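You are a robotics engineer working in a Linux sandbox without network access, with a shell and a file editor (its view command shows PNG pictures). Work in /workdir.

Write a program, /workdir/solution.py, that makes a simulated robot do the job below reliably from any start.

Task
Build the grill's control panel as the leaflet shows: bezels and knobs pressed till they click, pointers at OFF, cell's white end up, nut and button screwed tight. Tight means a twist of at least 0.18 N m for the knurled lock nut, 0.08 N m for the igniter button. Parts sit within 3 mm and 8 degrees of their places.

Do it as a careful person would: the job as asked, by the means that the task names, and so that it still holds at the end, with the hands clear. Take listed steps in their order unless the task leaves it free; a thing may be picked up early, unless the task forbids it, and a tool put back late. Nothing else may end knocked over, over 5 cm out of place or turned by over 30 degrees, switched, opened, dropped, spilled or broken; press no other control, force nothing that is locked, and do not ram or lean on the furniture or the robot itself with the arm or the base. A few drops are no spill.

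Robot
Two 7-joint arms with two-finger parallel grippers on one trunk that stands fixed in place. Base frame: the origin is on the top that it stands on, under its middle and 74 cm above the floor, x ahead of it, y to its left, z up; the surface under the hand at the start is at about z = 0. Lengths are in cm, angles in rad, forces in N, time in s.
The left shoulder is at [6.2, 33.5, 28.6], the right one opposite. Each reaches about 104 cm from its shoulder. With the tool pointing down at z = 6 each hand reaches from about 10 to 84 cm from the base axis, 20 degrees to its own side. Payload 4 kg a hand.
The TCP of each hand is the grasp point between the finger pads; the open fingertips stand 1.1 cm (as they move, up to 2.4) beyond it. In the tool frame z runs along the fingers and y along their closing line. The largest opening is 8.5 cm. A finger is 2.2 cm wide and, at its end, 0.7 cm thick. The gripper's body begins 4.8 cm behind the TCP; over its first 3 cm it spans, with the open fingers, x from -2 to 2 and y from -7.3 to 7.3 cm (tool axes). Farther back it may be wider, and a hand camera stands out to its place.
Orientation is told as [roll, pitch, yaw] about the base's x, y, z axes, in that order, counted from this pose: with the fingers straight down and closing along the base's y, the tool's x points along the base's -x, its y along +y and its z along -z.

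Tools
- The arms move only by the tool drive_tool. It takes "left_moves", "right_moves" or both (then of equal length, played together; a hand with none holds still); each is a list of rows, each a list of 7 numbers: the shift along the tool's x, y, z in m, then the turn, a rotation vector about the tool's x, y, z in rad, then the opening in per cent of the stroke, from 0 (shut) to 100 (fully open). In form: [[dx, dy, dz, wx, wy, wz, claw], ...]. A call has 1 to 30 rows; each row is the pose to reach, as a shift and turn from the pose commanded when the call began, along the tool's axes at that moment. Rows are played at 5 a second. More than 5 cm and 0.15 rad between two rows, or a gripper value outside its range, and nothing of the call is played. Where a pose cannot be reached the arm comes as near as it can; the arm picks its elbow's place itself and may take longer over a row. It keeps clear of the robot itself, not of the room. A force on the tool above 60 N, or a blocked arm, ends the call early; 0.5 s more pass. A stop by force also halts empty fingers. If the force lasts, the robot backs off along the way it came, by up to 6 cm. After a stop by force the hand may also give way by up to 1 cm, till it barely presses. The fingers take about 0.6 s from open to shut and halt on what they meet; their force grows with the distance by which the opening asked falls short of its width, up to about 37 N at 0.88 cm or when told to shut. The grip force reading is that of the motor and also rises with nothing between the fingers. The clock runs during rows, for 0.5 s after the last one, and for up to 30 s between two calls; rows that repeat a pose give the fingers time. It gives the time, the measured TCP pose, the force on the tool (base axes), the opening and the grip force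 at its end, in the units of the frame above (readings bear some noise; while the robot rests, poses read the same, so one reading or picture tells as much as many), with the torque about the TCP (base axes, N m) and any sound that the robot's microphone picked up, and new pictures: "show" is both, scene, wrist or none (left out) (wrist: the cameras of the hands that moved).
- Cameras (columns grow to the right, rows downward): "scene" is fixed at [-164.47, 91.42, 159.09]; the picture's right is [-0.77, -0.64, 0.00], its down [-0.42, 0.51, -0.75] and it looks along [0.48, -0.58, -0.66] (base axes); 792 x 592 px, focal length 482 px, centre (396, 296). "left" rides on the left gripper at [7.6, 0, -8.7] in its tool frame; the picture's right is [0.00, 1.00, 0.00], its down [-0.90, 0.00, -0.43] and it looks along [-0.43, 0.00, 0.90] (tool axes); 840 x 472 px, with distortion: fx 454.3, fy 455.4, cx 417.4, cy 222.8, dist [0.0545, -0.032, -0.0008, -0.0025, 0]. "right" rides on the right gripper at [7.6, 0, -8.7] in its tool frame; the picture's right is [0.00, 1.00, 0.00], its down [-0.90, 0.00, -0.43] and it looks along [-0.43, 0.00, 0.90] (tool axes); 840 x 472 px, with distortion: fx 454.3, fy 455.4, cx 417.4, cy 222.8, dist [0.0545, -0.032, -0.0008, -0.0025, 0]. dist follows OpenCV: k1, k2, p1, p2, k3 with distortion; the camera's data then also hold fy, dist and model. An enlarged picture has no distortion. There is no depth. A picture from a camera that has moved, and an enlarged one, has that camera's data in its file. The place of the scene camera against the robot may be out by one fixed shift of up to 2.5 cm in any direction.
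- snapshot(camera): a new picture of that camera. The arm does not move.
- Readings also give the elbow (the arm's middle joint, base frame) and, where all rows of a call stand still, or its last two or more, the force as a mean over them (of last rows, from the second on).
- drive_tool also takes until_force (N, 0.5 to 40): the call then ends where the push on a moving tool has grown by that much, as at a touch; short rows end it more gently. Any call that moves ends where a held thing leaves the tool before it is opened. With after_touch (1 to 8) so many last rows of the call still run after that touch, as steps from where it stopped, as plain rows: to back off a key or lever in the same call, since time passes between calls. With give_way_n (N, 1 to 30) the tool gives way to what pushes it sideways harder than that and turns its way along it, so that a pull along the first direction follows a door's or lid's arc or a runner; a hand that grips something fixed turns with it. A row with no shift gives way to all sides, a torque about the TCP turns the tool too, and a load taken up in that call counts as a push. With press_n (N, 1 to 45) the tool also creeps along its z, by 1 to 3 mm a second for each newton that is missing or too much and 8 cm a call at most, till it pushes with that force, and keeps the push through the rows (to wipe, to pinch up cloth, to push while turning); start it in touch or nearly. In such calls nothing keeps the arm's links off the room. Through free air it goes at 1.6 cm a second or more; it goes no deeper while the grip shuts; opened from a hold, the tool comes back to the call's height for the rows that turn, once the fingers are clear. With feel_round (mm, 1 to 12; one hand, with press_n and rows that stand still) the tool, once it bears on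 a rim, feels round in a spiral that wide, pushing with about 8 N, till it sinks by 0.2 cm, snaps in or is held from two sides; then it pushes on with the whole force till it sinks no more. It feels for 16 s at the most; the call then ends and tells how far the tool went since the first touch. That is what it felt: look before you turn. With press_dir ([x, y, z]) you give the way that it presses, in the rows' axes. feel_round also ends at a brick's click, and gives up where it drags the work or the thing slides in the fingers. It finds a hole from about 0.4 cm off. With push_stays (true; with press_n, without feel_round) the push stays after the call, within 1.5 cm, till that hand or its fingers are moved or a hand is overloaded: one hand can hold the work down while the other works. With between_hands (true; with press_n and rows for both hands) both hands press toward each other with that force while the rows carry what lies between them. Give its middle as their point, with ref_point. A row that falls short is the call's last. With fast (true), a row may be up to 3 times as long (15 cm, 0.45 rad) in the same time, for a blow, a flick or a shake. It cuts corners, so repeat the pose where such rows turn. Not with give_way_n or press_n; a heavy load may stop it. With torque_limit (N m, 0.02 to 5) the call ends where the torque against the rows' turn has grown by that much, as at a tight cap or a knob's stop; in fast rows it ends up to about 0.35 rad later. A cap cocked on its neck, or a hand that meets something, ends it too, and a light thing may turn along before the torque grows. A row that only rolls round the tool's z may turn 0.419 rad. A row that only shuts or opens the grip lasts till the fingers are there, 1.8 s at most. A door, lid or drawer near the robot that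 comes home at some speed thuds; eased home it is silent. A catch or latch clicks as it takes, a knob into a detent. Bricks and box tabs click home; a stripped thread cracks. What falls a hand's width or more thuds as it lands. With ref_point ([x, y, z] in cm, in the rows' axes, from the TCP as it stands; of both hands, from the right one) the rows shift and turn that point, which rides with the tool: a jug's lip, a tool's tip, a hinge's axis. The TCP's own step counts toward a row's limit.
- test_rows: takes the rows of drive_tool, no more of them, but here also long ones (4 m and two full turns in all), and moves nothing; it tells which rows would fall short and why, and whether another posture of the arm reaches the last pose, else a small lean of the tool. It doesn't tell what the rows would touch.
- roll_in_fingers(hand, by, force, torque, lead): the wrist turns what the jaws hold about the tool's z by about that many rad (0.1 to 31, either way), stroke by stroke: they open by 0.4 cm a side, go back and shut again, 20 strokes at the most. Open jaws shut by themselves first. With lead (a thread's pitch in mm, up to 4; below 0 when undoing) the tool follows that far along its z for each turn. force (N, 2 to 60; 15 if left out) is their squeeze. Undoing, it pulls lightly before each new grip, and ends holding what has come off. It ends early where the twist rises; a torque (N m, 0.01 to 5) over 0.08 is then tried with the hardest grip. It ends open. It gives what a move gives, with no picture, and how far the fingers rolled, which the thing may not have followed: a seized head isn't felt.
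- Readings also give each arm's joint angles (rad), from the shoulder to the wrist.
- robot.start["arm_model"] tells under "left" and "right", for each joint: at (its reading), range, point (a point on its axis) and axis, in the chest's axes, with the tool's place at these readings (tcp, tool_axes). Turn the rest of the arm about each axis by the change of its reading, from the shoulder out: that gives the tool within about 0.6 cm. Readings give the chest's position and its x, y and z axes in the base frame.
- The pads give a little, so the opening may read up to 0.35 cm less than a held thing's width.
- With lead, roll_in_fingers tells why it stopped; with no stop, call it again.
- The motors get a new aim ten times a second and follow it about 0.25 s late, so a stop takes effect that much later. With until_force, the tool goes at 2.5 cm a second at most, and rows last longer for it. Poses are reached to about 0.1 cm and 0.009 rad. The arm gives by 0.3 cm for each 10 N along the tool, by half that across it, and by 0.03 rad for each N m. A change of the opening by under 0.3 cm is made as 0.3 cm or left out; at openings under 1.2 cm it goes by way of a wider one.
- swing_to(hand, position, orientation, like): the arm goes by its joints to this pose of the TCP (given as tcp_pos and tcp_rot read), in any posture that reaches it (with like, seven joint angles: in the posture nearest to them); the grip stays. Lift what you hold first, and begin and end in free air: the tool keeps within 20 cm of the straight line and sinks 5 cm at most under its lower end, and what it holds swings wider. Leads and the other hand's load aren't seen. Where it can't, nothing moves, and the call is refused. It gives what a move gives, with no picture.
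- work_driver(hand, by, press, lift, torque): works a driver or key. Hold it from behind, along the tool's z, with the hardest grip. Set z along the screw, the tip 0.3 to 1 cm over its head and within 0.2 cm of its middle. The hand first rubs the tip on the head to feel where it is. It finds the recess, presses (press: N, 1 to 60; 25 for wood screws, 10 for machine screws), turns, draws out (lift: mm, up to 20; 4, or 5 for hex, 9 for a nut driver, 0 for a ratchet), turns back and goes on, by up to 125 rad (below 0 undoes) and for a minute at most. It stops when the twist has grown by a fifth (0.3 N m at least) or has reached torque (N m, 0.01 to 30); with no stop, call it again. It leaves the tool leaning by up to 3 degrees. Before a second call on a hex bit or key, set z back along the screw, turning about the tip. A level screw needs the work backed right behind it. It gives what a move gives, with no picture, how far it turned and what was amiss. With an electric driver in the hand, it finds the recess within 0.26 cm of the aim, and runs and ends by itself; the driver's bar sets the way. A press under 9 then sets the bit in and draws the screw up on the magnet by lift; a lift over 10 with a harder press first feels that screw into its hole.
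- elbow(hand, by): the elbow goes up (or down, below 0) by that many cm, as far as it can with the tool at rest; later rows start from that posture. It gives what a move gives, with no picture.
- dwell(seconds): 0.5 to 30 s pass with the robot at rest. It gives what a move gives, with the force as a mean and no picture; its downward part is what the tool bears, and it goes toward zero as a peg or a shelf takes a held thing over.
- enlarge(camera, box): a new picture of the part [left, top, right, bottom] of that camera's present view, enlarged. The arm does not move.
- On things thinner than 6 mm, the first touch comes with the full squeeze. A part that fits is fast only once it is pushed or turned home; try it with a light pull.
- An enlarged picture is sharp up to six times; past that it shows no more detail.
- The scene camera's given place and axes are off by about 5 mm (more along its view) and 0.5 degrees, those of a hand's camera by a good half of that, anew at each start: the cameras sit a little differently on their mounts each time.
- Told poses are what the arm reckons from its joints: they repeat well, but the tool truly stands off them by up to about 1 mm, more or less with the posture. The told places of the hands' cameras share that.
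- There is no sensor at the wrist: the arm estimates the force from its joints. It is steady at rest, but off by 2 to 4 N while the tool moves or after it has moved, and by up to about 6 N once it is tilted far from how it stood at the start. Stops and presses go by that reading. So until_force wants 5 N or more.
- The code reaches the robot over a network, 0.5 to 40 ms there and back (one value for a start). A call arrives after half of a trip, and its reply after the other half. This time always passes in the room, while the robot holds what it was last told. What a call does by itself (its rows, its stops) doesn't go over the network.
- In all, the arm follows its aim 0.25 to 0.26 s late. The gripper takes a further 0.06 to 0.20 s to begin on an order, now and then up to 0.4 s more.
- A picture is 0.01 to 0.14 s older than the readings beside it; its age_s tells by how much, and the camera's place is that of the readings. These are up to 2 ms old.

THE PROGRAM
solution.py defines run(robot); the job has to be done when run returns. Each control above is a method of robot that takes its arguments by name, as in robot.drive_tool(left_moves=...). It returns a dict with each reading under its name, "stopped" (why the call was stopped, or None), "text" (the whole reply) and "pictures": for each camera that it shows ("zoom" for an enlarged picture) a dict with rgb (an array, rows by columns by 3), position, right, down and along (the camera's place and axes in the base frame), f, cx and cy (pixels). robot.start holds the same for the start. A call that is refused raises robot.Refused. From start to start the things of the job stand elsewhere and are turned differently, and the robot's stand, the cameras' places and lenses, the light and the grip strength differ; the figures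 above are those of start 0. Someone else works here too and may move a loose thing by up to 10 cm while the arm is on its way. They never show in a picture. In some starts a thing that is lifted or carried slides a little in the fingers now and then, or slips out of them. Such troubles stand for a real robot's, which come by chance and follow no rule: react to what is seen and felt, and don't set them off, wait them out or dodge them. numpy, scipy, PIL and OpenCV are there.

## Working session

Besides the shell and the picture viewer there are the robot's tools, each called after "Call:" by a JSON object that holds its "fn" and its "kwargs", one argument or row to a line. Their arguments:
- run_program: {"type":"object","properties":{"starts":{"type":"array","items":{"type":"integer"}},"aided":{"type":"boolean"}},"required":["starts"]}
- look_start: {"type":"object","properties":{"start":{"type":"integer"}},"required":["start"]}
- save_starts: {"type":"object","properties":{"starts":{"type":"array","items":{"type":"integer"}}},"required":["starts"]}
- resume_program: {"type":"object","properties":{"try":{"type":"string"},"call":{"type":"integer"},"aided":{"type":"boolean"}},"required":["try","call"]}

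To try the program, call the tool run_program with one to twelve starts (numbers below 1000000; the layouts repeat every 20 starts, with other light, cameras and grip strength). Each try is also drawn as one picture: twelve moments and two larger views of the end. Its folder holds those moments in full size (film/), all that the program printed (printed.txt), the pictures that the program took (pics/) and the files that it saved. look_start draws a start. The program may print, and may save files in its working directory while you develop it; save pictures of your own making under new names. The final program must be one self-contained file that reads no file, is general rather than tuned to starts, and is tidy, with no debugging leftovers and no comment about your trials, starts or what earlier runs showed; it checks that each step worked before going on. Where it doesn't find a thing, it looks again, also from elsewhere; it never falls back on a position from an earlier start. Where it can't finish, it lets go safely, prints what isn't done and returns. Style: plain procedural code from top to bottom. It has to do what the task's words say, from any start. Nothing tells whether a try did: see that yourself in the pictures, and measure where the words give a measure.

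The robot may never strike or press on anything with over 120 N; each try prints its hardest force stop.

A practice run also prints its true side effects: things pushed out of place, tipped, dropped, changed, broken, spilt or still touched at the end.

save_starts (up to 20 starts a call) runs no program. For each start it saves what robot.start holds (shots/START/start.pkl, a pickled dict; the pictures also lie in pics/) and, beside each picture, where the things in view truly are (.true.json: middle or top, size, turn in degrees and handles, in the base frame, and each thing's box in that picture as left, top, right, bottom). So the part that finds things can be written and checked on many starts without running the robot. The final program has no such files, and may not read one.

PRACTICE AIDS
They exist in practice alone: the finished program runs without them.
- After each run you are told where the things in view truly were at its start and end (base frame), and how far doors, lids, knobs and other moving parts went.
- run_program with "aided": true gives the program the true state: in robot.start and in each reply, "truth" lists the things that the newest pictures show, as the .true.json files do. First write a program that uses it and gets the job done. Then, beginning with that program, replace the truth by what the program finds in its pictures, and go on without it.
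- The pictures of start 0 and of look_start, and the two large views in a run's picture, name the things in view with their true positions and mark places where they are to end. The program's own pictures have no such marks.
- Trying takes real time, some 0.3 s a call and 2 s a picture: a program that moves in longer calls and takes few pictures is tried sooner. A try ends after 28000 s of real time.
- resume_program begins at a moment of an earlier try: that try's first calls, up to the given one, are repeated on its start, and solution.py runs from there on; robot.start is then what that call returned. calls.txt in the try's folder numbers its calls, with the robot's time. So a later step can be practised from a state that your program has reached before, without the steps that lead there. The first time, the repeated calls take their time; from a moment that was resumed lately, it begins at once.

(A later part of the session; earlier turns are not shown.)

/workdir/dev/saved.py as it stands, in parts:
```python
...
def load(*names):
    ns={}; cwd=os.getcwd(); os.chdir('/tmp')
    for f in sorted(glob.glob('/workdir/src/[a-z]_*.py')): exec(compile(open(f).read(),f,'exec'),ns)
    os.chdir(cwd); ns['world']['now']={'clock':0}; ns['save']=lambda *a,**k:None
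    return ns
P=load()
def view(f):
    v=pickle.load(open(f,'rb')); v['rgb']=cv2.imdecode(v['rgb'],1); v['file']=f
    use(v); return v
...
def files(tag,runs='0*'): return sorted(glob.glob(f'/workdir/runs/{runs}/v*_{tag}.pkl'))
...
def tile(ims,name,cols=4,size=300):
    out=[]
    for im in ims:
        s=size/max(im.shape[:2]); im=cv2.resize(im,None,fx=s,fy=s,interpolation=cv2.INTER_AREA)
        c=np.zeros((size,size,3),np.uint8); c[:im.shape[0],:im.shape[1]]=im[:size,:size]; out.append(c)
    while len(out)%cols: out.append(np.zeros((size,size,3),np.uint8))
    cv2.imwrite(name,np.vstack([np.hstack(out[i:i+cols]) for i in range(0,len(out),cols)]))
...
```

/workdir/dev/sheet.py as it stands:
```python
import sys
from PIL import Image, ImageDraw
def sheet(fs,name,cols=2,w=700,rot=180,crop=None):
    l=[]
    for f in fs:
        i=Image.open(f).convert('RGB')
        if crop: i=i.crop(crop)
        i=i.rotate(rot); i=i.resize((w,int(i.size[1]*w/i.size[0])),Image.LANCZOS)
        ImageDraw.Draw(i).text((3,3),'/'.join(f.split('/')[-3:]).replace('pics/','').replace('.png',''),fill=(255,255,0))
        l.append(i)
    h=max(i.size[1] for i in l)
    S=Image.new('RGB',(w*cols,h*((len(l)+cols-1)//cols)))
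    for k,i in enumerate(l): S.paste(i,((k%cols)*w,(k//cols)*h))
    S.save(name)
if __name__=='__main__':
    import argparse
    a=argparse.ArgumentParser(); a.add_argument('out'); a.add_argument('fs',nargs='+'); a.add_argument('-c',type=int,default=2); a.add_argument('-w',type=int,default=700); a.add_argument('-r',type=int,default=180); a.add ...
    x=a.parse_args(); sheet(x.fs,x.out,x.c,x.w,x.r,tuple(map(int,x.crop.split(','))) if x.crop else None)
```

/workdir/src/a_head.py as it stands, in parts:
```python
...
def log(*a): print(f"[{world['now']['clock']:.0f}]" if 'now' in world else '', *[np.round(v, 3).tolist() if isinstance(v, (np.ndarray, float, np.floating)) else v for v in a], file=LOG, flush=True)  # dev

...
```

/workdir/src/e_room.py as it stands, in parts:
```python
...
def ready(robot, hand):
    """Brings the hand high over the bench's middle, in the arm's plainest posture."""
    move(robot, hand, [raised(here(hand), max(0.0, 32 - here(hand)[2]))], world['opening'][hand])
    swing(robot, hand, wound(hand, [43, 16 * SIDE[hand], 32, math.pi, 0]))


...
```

```bash
cd /workdir; cat > dev/part.sh <<'EOF'
#!/bin/bash
# part.sh run from to [width]
awk -v a=$2 -v b=$3 '{t=substr($1,2)+0} t>=a && t<=b' /workdir/runs/$1/log.txt | grep -av "   test" | cut -c1-${4:-170}
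EOF
chmod +x dev/part.sh; echo == 1; dev/part.sh 019_start1 345 400; echo == 2; dev/part.sh 019_start2 430 480; echo == 3;  dev/part.sh 019_start3 212 233; echo == 4; dev/part.sh 019_start4 470 490; dev/part.sh 019_start4 636 670; echo == 8; dev/part.sh 019_start8 432 455; ls -la --time-style=full-iso runs/019_start*/log.txt | cut -c30-
```

```text
== 1
[345] choose valve (2.9, -18.5) left at [18.0, -0.0, 0.0, 0.517] yaw 3.658 pitch 0 w 2.2 cost 3.025  end [30.023, -14.52, 6.027, 3.141, 0.0]
[347]   sight valve [17.993, -0.007, 0.0, 3.652] [0.989, 0.594] ERR [-0.05, -0.01, 0.0, -0.01] tilt 0
[354]   grip 2.2 39.1 [-0.003, -0.013, 0.023, -0.003, 0.002] [-0.4, 1.6, 0.0]
[355]   truly held [0.063, 0.007, 0.013] turn -0.001 tilt 0
[355]   as held [-0.33, 0.023, 0.433, -0.003, 0.026] 0.677 opening 2.2
[357]   truly held [0.044, -0.061, 0.013] turn 0.011 tilt 0
[357]   as held [-0.315, -0.021, 0.458, 0.023, -0.069] 0.783 opening 2.2
[357]   seat seen [-0.034, 0.02] 0.998
[370]   lowered [-0.233, 0.47, 6.773, -0.266, -0.005] [0.1, 2.0, -1.4]
[372]   pressed {} [-0.273, 0.52, 3.173, -0.266, -0.003] [0.6, 0.9, -0.6] 
[391]   pressed {'feel_round': 4} [-0.243, 0.45, 1.203, -0.278, -0.005] [0.1, 2.6, 5.5] 
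[392]   TROUBLE True [29.85, -14.04, 15.86, 6.004, -0.002] []
[392]    via ready [1.735, 1.361, 1.904, 1.464, -1.384, 1.916, -3.063]
== 2
[437]   grip 0.3 44.2 [-0.0, 0.028, -0.02, -0.002, -0.007] [0.9, 1.4, -2.1]
[439]   truly held [-0.038, 0.059, -0.011] turn 0.002 tilt 1
[439]   as held [0.011, 0.054, 0.021, 0.001, 0.003] 0.422 opening 0.3
[447]   truly held [-0.045, -0.009, 0.144] turn 0.002 tilt 8
[447]   as held [0.042, 0.1, 0.018, 0.0, 0.003] 0.374 opening 0.3
[457]   lowered [-0.441, -0.538, 5.21, 0.223, 0.007] [0.9, 0.2, -6.4]
[459]   pressed {} [-0.431, -0.598, 3.3, 0.223, -0.004] [0.7, 2.0, -2.7] 
[477]   pressed {'feel_round': 4} [-0.831, -0.698, 2.1, 0.208, 0.051] [4.6, -0.7, 3.3] 
[478]   TROUBLE True [34.29, -26.62, 18.84, -1.363, 0.046] []
[478] choose panel (0, 0) right at [42.33, -26.015, 0.0, -0.002] yaw 1.569 pitch 0 w 0.3 cost 1.879  end [35.331, -26.012, 9.05, 1.57, 0.0]
[478]    via ready [0.986, 1.354, 2.321, 2.197, -0.915, 2.044, -3.063]
[479] swing refused right [43.0, -16.0, 32.0, 3.142, 0.0] it found no way there; nothing moved
== 3
[213]   built valve True ERR [0.03, -0.03, 0.0, 0.0] tilt 0
[213] choose valve (2.9, 8.5) left at [16.425, 5.162, 0.0, 3.532] yaw 6.674 pitch 0 w 2.2 cost 0.669  end [30.031, 2.474, 6.027, 3.142, 0.0]
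[218]   sight valve [16.536, 5.293, 0.0, 3.517] [0.988, 0.55] ERR [0.12, 0.06, 0.0, 0.01] tilt 0
[226]   grip 2.2 37.4 [0.004, 0.007, -0.087, -0.008, -0.003] [-0.1, -0.2, -0.8]
[228]   truly held [0.171, 0.056, -0.138] turn -0.01 tilt 0
[228]   as held [-0.281, -0.047, 0.215, 0.072, -0.001] 0.813 opening 2.2
[232] heard: thud
[232]   STOP left stopped in row 18 (left hand): the held thing left the tool; the commanded pose is now the [23.49, 3.08, 14.11, 2.311, -0.005] [26.532, 2.563, 14.2, 3.0
[232]   TROUBLE False [23.49, 3.08, 14.11, 2.311, -0.005] []
[233]   truth [([18.5, -16.1, 3.2], 108.0, 0), ([13.9, 12.6, 3.2], -54.0, 0), ([31.2, 12.5, 5.2], -90.0, 0), ([7.1, -2.2, 1.1], -75.0, 90)]
== 4
[471] choose nut (0, 0) left at [52.806, 30.681, 0.0, 0.0] yaw 3.142 pitch 0 w 3.35 cost 3.854  end [27.152, -1.021, 8.906, 0.525, 0.0]
[476]   sight nut None [0, 0] False
[476] found nut 1.0 [59.935, 25.959, 0.0, 0.0] ERR [0.04, -0.04, 0.0, -0.0] tilt 0
[476] choose nut (0, 0) left at [59.935, 25.959, 0.0, 0.0] yaw 4.974 pitch 0 w 3.35 cost 6.851  end [27.152, -1.021, 8.906, 0.525, 0.0]
[482]   sight nut [59.937, 25.958, 0.0, 0.0] [1.0, 0.949] ERR [0.04, -0.04, 0.0, -0.0] tilt 0
[487]   STOP left stopped in row 10 (left hand): the force on the tool changed by as much as was asked; the  [59.91, 25.97, 4.3, 4.973, -0.009] [59.937, 25.958, 2.606, 4.
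[489] choose nut (0, 0) left at [59.937, 25.958, 0.0, 0.0] yaw 4.974 pitch -0.5 w 3.35 cost 12.777 relay end [45.0, 0.664, 2.841, 4.712, -0.5]
[641]   built nut True ERR [0.05, -0.02, 0.0, -0.0] tilt 0
[641] choose cell (0, 0) left at [34.95, 53.082, 0.0, 0.0] yaw 2.88 pitch 0 w 1.4 cost 5.45  end [27.152, -1.021, 10.306, 1.834, 0.0]
[646]   sight cell [35.001, 53.26, 0.0, 0.0] [0.99, 0.996] ERR [0.0, -0.04, 0.0, -0.0] tilt 0
[650]   STOP left stopped in row 8 (left hand): the force on the tool changed by as much as was asked; the c [35.03, 53.21, 9.19, 2.876, -0.002] [35.001, 53.26, 6.306, 2.
[652] choose cell (0, 0) left at [35.001, 53.26, 0.0, 0.0] yaw 3.665 pitch 0 w 1.4 cost 9.989  end [27.152, -1.021, 10.306, 1.834, 0.0]
[654]   sight cell [35.008, 53.295, 0.0, 0.0] [0.994, 0.994] ERR [0.01, -0.0, 0.0, -0.0] tilt 0
[658]   STOP left stopped in row 8 (left hand): the force on the tool changed by as much as was asked; the c [35.02, 53.3, 9.28, 3.665, 0.002] [35.008, 53.295, 6.306, 3.6
[660] choose cell (0, 0) left at [35.008, 53.295, 0.0, 0.0] yaw 2.88 pitch 0 w 1.4 cost 15.4  end [27.152, -1.021, 10.306, 1.834, 0.0]
[662]   sight cell [35.008, 53.277, 0.0, 0.0] [0.992, 0.996] ERR [0.01, -0.02, 0.0, -0.0] tilt 0
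[668]   grip 1.36 36.7 [0.022, 0.023, 0.004, 0.002, 0.0] [0.9, 2.4, 0.5]
[670]   truly held [-0.126, 0.033, -0.056] turn 1.097 tilt 0
[670]   as held [-0.06, 0.048, 0.043, 0.048, -0.005] 0.852 opening 1.36
== 8
[434]   built panel True ERR [-0.03, -0.11, -0.05, -0.0] tilt 0
[434] choose nut (0, 0) left at [64.274, 25.109, 0.0, 0.0] yaw 4.451 pitch 0 w 3.35 cost 3.306  end [27.065, -1.013, 8.906, 3.665, 0.0]
[442]   sight nut [64.276, 25.096, 0.0, 0.0] [1.0, 0.896] ERR [0.08, -0.1, 0.0, 0.0] tilt 0
[444]   STOP left stopped in row 4 (left hand): the force on the tool changed by as much as was asked; the c [64.24, 25.04, 8.92, 4.447, -0.007] [64.276, 25.096, 2.606, 4
[446] choose nut (0, 0) left at [64.276, 25.096, 0.0, 0.0] yaw 5.236 pitch 0 w 3.35 cost 6.963  end [27.065, -1.013, 8.906, 3.665, 0.0]
[450]   sight nut [64.198, 25.165, 0.0, 0.0] [1.0, 0.846] ERR [-0.0, -0.03, 0.0, 0.0] tilt 0
7 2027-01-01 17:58:40.411767632 +0000 runs/019_start1/log.txt
3 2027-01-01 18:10:35.469604236 +0000 runs/019_start2/log.txt
4 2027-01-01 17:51:44.768083692 +0000 runs/019_start3/log.txt
7 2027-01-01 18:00:24.993030066 +0000 runs/019_start4/log.txt
7 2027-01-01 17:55:17.218543527 +0000 runs/019_start5/log.txt
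7 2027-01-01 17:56:11.155760497 +0000 runs/019_start6/log.txt
0 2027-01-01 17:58:23.691766833 +0000 runs/019_start7/log.txt
4 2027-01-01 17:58:42.923767752 +0000 runs/019_start8/log.txt
```

```bash
cd /workdir; cat > /tmp/m.py <<'EOF'
import sys; sys.path.insert(0,'/workdir/dev')
from saved import *
def draw(run,poses,opening):
    tops,bare=pickle.load(open(f'/workdir/runs/{run}/map.pkl','rb')); S=6
    im=cv2.applyColorMap(np.clip(tops*9,0,255).astype(np.uint8),cv2.COLORMAP_JET); im[tops==0]=(60,60,60); im[(tops==0)&bare]=(200,220,235)
    im=cv2.resize(im[::-1,::-1],None,fx=S,fy=S,interpolation=cv2.INTER_NEAREST)
    for pose in poses:
        pose=np.array(pose); b=P['hand_balls'](opening); c=b[:,:3]@P['tool_axes'](pose).T+pose[:3]
        for (x,y,z),r in zip(c,b[:,3]): cv2.circle(im,(int((89.5-y)*S),int((89.5-x)*S)),int(r*S),(0,0,0),1)
    return im[50:500,:700]
tile([draw('019_start4',[[59.91, 25.97, 4.3, 4.973, 0],[35.03, 53.21, 9.19, 2.876, 0]],4),draw('019_start8',[[64.24, 25.04, 8.92, 4.447,0]],5),draw('019_start7',[[24.67, 41.38, 11.41, 3.26, -0.501]],3.8)]+[view(f)['rgb'][...,::-1] for f in (files('sight_nut','019_start4')[1],files('sight_nut','019_start8')[0],files('sight_cell','019_start4')[0])],'/tmp/o.png',3,620)
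EOF
python3 /tmp/m.py; python3 -c "
import cv2; im=cv2.imread('/tmp/o.png'); cv2.imwrite('/tmp/o.png',__import__('numpy').vstack([im[:400],im[620:970]]))"
```

```text
(no output)
```

View /tmp/o.png

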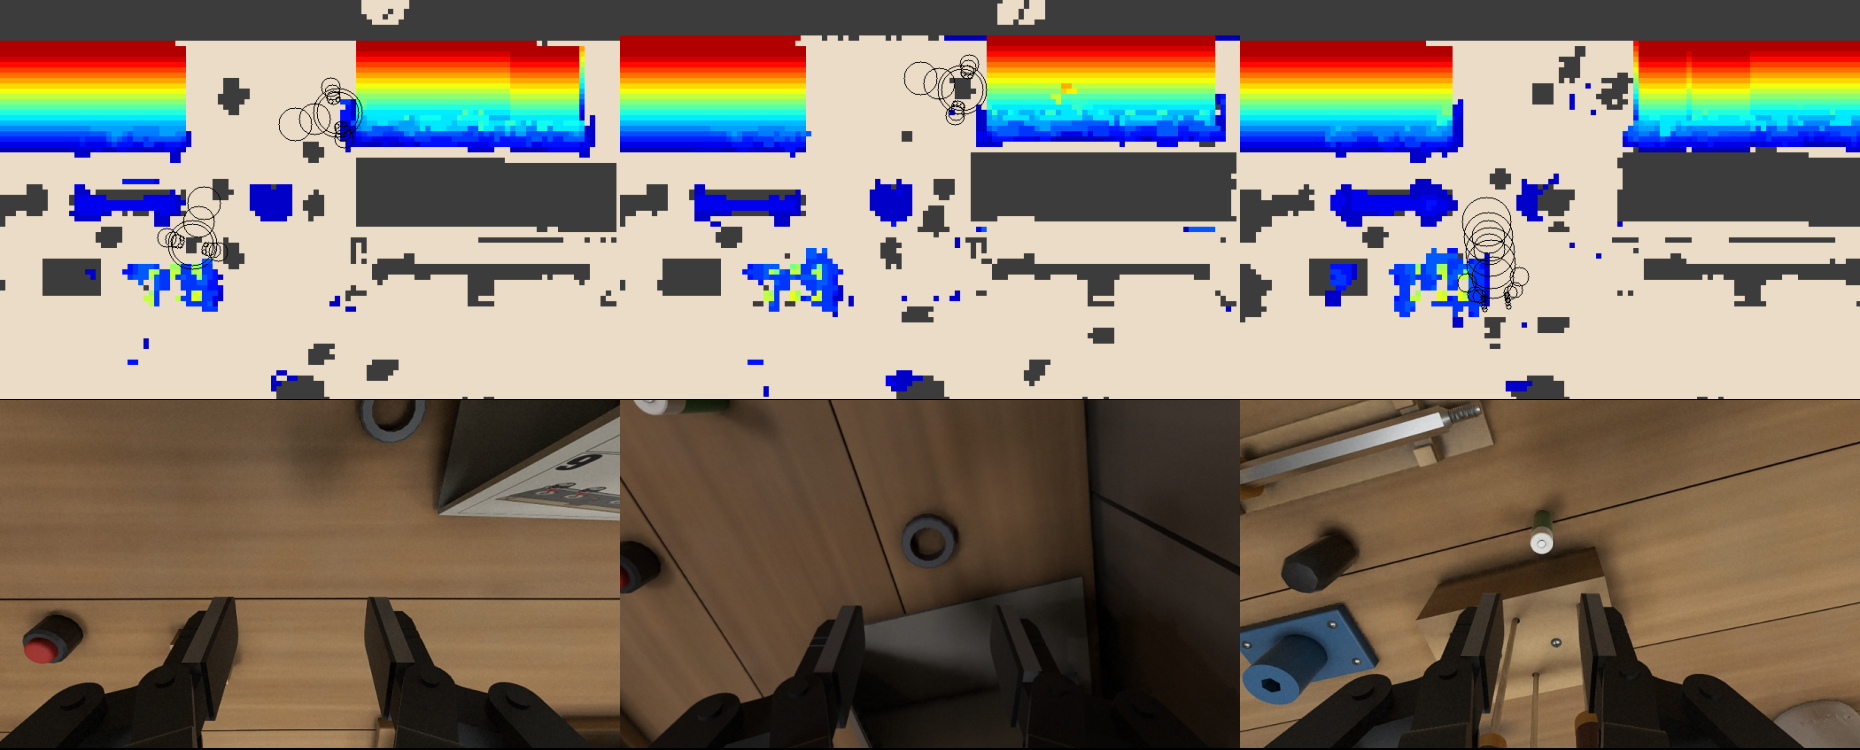

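```bash
cd /workdir; grep -a -B1 "via ready" runs/019_start[4-7]/log.txt | grep -av "^--" | cut -d: -f2- | sed 's/runs.019_start..log.txt-//' | cut -c1-150 | head -30; echo; grep -a "posture" runs/019_start*/log.txt | cut -c10-150 | head -14; echo; tail -n 12 runs/019_start5/log.txt | cut -c1-170;  grep -a "truly held" runs/019_start*/log.txt | python3 -c "
import sys,re
for l in sys.stdin:
    v=[float(x) for x in re.findall(r'-?\d+\.?\d*',l.split('truly held')[1])]
    if max(map(abs,v[:3]))>0.3 or v[-1]>1: print(l[9:].strip()[:110])"
```

```text
 joint 6, 7 at its end (1 is at the shoulder); short by 1.8 cm a
[400]    via ready [0.01, 0.805, 0.443, 1.244, -0.337, 1.166, -2.122]
 joint 1, 7 at its end (1 is at the shoulder); short by 6.6 cm a
[278]    via ready [0.942, -0.393, 2.553, 2.121, 0.333, 0.717, -1.758]
 joint 6, 7 at its end (1 is at the shoulder); short by 0.0 cm a
[348]    via ready [-1.723, 0.45, 0.396, 2.025, -0.538, 0.934, 2.477]
 joint 6, 7 at its end (1 is at the shoulder); short by 4.8 cm a
[430]    via ready [-1.911, 1.096, -1.531, 2.229, 0.677, 1.269, 1.682]
 joint 6, 7 at its end (1 is at the shoulder); short by 8.5 cm 
[470]    via ready [-1.321, 0.365, 0.487, 2.114, -0.262, 0.724, -1.178]
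 joint 6, 7 at its end (1 is at the shoulder); short by 2.0 cm a
[227]    via ready [0.197, 0.845, 0.257, 1.15, -0.211, 1.171, -2.409]
 joint 6, 7 at its end (1 is at the shoulder); short by 2.3 cm a
[1039]    via ready [-0.127, 0.569, 0.234, 1.731, -0.159, 0.86, -1.93]
 joint 6, 7 at its end (1 is at the shoulder); short by 1.2 cm a
[1123]    via ready [-0.456, 0.215, 0.749, 2.407, -0.265, 0.592, -1.723]
 joint 6, 7 at its end (1 is at the shoulder); short by 2.3 cm a
[253]    via ready [0.276, 0.902, 0.424, 1.065, -0.351, 1.239, -2.66]
 joint 6, 7 at its end (1 is at the shoulder); short by 0.6 cm a
[491]    via ready [0.211, 0.681, 0.298, 1.414, -0.557, 1.056, -1.553]

start1/log.txt:[855]    posture left [32.14, 24.58, 17.36, 0.785, 0.0] [-0.435, 0.201, -0.845, 2.208, 0.206, 0.808, 1.813]
start1/log.txt:[1209]    posture right [20.68, -46.54, 12.23, 2.358, -0.304] [0.03, 0.456, 1.047, 2.309, -0.394, 0.944, 0.534]
start1/log.txt:[1224]    posture right [35.43, -46.51, 12.24, 0.525, -0.304] [0.25, 0.604, 1.363, 2.346, -1.108, 1.056, -0.759]
start1/log.txt:[1237]    posture right [38.0, -45.01, 12.5, 0.26, 0.002] [0.154, 0.401, 0.67, 2.133, -0.372, 0.723, -2.119]
start2/log.txt:[345]    posture right [26.96, -44.49, 14.15, 3.143, 0.004] [0.061, 0.129, 0.646, 2.396, -0.141, 0.646, 0.696]
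start2/log.txt:[491]    posture right [45.2, -26.05, 23.5, 3.14, 0.004] [0.716, 0.325, 0.712, 1.784, -0.227, 1.115, 0.068]
start4/log.txt:[321]    posture left [21.61, 6.25, 10.63, 4.192, -0.748] [0.148, 0.574, -0.215, 2.41, -1.14, 0.689, -0.304]
start4/log.txt:[491]    posture left [58.67, 30.81, 10.65, 4.976, -0.503] [-0.209, 0.731, 0.061, 1.621, -0.703, 0.927, -1.107]
start4/log.txt:[504]    posture left [45.05, 4.94, 10.79, 4.712, -0.504] [0.241, 0.59, -0.113, 1.946, -0.805, 0.588, -1.225]
start4/log.txt:[1011]    posture right [46.02, -31.91, 11.23, 1.569, -0.303] [0.077, 0.538, 0.393, 1.943, -0.642, 0.897, -0.84]
start4/log.txt:[1234]    posture right [34.49, -48.57, 12.26, 0.524, -0.298] [-0.258, 0.339, 0.653, 2.314, -0.85, 0.689, -1.033]
start4/log.txt:[1386]    posture right [32.86, -20.02, 19.39, 6.107, 0.002] [-0.319, 0.23, -0.894, 2.105, 0.227, 0.904, 2.262]
start5/log.txt:[252]    posture left [-1.15, 67.02, 12.84, 3.138, 0.304] [0.278, -0.819, 1.873, 2.042, 0.599, 0.935, 1.311]
start5/log.txt:[269]    posture left [1.99, 66.96, 13.02, 6.274, -0.005] [0.981, -0.382, 2.627, 2.117, 0.278, 0.712, -1.669]

[1113]   truly held [-0.021, 0.002, 0.041] turn -0.403 tilt 0
[1113]   as held [0.066, -0.071, -0.056, -0.012, 0.01] 0.884 opening 5.71
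[1113]   seat seen [0.031, -0.011] 0.913
[1123]   lowered [0.025, -0.06, 0.201, 0.0, 0.004] [0.3, -1.0, -2.1]
[1124] heard: snap
[1124]   press 14 [0.05, 0.01, -0.14, 0.0, 0.001]
[1128]   built bezel True ERR [-0.09, 0.1, -0.03, -0.0] tilt 0
[1128] choose bezel (2.9, -18.5) left at [57.033, 1.445, 0.0, 0.0] yaw 0.0 pitch -0.5 w 5.7 cost 20.039 relay end [46.0, -0.521, 2.782, 4.712, -0.5]
[1135]    posture left [52.23, 1.48, 10.63, 0.0, -0.501] [0.845, 0.635, 0.087, 1.836, 0.791, 0.422, 1.669]
[1135]   sight bezel None [0, 0] False
[1135] found bezel 0.495 [60.433, -0.455, 0.0, 0.0] ERR [0.93, 26.85, -0.05, -0.0] tilt 0
[1145] END 5 left
start1/log.txt:[694]   truly held [-0.16, 0.011, -0.126] turn -1.254 tilt 2
start2/log.txt:[447]   truly held [-0.045, -0.009, 0.144] turn 0.002 tilt 8
start4/log.txt:[442]   truly held [0.036, 0.034, 0.047] turn 0.001 tilt 2
start5/log.txt:[574]   truly held [0.02, -0.114, 0.153] turn -0.002 tilt 2
start7/log.txt:[414]   truly held [-0.027, -0.114, 0.014] turn 0.404 tilt 2
start7/log.txt:[748]   truly held [-0.455, -0.05, -0.008] turn 2.551 tilt 1
start7/log.txt:[753]   truly held [-0.453, -0.011, -0.047] turn 2.566 tilt 1
start7/log.txt:[1286]   truly held [-0.116, -0.005, 0.318] turn 0.019 tilt 0
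start8/log.txt:[420]   truly held [-0.09, -0.026, 0.129] turn -0.0 tilt 2
start8/log.txt:[587]   truly held [-0.5, -0.042, -0.089] turn 3.004 tilt 1
start8/log.txt:[592]   truly held [-0.38, -0.053, -0.016] turn 3.002 tilt 1
```

```bash
cd /workdir; python3 - <<'EOF'
import re,glob
for f in sorted(glob.glob('runs/019_start[14678]/log.txt')):
    on=False; out=[]
    for l in open(f):
        if 'choose' in l:
            if out and any('built' in o or 'TROUBLE' in o for o in out): print(f[9:15],' | '.join(out))
            on='choose knob' in l; out=[]
        if not on: continue
        n=lambda k:[float(x) for x in re.findall(r'-?\d+\.?\d*',l.split(k)[1])]
        if 'sight' in l and 'ERR' in l: out.append('sight %s'%n('ERR')[:4])
        if 'truly held' in l: t=n('held')
        if 'as held' in l and len(out)==1: out.append('turn true %.2f fit %.2f'%(t[3],n('held')[4]))
        if 'lowered' in l: out.append('low %.2f'%n('lowered')[2])
        if 'pressed' in l: out.append('p %.2f'%n('}')[2])
        if 'built' in l: out.append('built '+l.split('knob')[1].strip()[:34])
        if 'TROUBLE' in l: out.append('TROUBLE')
    print(f[9:15],' | '.join(out))
EOF
```

```text
start1 sight [-0.0, -0.1, 0.0, -0.22] | turn true 0.23 fit 0.00 | low 0.18 | built True ERR [0.0, -0.1, -0.1, -0.23] 
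start1 sight [0.02, -0.01, 0.0, 0.01] | turn true -0.00 fit 0.01 | low 0.18 | built True ERR [0.01, 0.0, -0.0, 0.0] ti
start1 sight [0.04, 0.08, 0.0, 0.03] | turn true -0.03 fit -0.00 | low 0.16 | built True ERR [0.02, 0.0, -0.0, 0.02] t
start1 sight [0.02, -0.07, 0.0, 0.24] | turn true -0.23 fit -0.01 | low 1.61 | p 1.61 | p 0.14 | built True ERR [0.02, 0.0, -0.1, 0.19] t
start4 sight [-0.03, -0.05, 0.0, -0.02] | turn true 0.01 fit 0.03 | low 0.16 | built True ERR [0.01, -0.01, -0.0, -0.0]
start4 sight [0.0, -0.1, 0.0, 0.01] | turn true -0.01 fit 0.00 | low 0.16 | built True ERR [-0.01, -0.01, -0.0, -0.0
start4 sight [-0.06, 0.04, 0.0, 0.03] | turn true -0.05 fit -0.00 | low 1.62 | p 1.62 | p 0.39 | built True ERR [-0.04, -0.01, -0.0, 0.05
start4 sight [-0.05, -0.07, 0.0, 0.21] | turn true -0.21 fit -0.01 | low 1.60 | p 1.60 | p 1.61 | TROUBLE
start4 sight [-0.06, -0.01, 0.0, -0.0] | turn true 0.00 fit -0.02 | low 1.83 | p 1.83 | p 1.83 | TROUBLE
start4 sight [-0.02, -0.0, 0.0, -0.0] | turn true 0.01 fit -0.01 | low 0.15 | built True ERR [-0.06, -0.01, -0.0, -0.0
start6 sight [-0.02, 0.0, 0.0, -0.02] | turn true 0.00 fit -0.02 | low 0.21 | built True ERR [0.0, 0.02, -0.0, -0.0] t
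start6 sight [-0.04, -0.04, 0.0, 0.2] | turn true -0.20 fit -0.13 | low 0.25 | built True ERR [-0.0, 0.02, -0.1, 0.17] 
start6 sight [0.05, 0.0, 0.0, 0.02] | turn true -0.03 fit 0.02 | low 0.20 | built True ERR [-0.01, 0.02, -0.0, 0.02]
start6 sight [-0.02, -0.03, 0.0, -0.05] | turn true 0.05 fit 0.00 | low 0.17 | built True ERR [-0.02, 0.02, -0.0, -0.05
start7 sight [-0.1, -0.06, 0.0, 0.02] | turn true -0.02 fit 0.01 | low 0.15 | built True ERR [0.08, -0.06, -0.0, 0.03]
start7 sight [-0.01, 0.01, 0.0, -0.02] | turn true 0.01 fit 0.02 | low 0.17 | built True ERR [0.05, -0.06, -0.0, -0.02
start7 sight [-0.01, -0.1, 0.0, 0.01] | turn true -0.01 fit 0.01 | low 1.58 | p 0.19 | built True ERR [-0.01, -0.16, -0.0, -0.0
start7 sight [-0.04, -0.05, 0.0, 0.0] | turn true 0.00 fit 0.03 | low 0.44 | built True ERR [-0.04, -0.06, -0.0, -0.0
start8 sight [-0.06, -0.13, 0.0, -0.01] | turn true 0.01 fit 0.00 | low 0.16 | built True ERR [0.03, -0.07, -0.0, -0.0]
start8 sight [-0.01, -0.1, 0.0, -0.26] | turn true 0.24 fit -0.03 | low 1.55 | p 1.56 | p 0.29 | built True ERR [0.03, -0.07, -0.1, -0.24
start8 sight [-0.01, -0.1, 0.0, -0.0] | turn true 0.00 fit 0.01 | low 0.36 | built True ERR [0.03, -0.07, -0.0, -0.0]
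start8 sight [0.03, -0.16, 0.0, 0.0] | turn true 0.01 fit 0.24 | low 0.34 | built True ERR [0.03, -0.07, -0.0, -0.0]
```

```bash
cd /workdir
cd runs/005_start0/pics; python3 /workdir/dev/sheet.py /tmp/o.png 004*zoom.png 009*zoom.png 018*zoom.png 023*zoom.png 036*zoom.png 042*zoom.png 047*zoom.png 052*zoom.png 032*zoom.png -w 600 -r 0 -c 3
```

```text
(no output)
```

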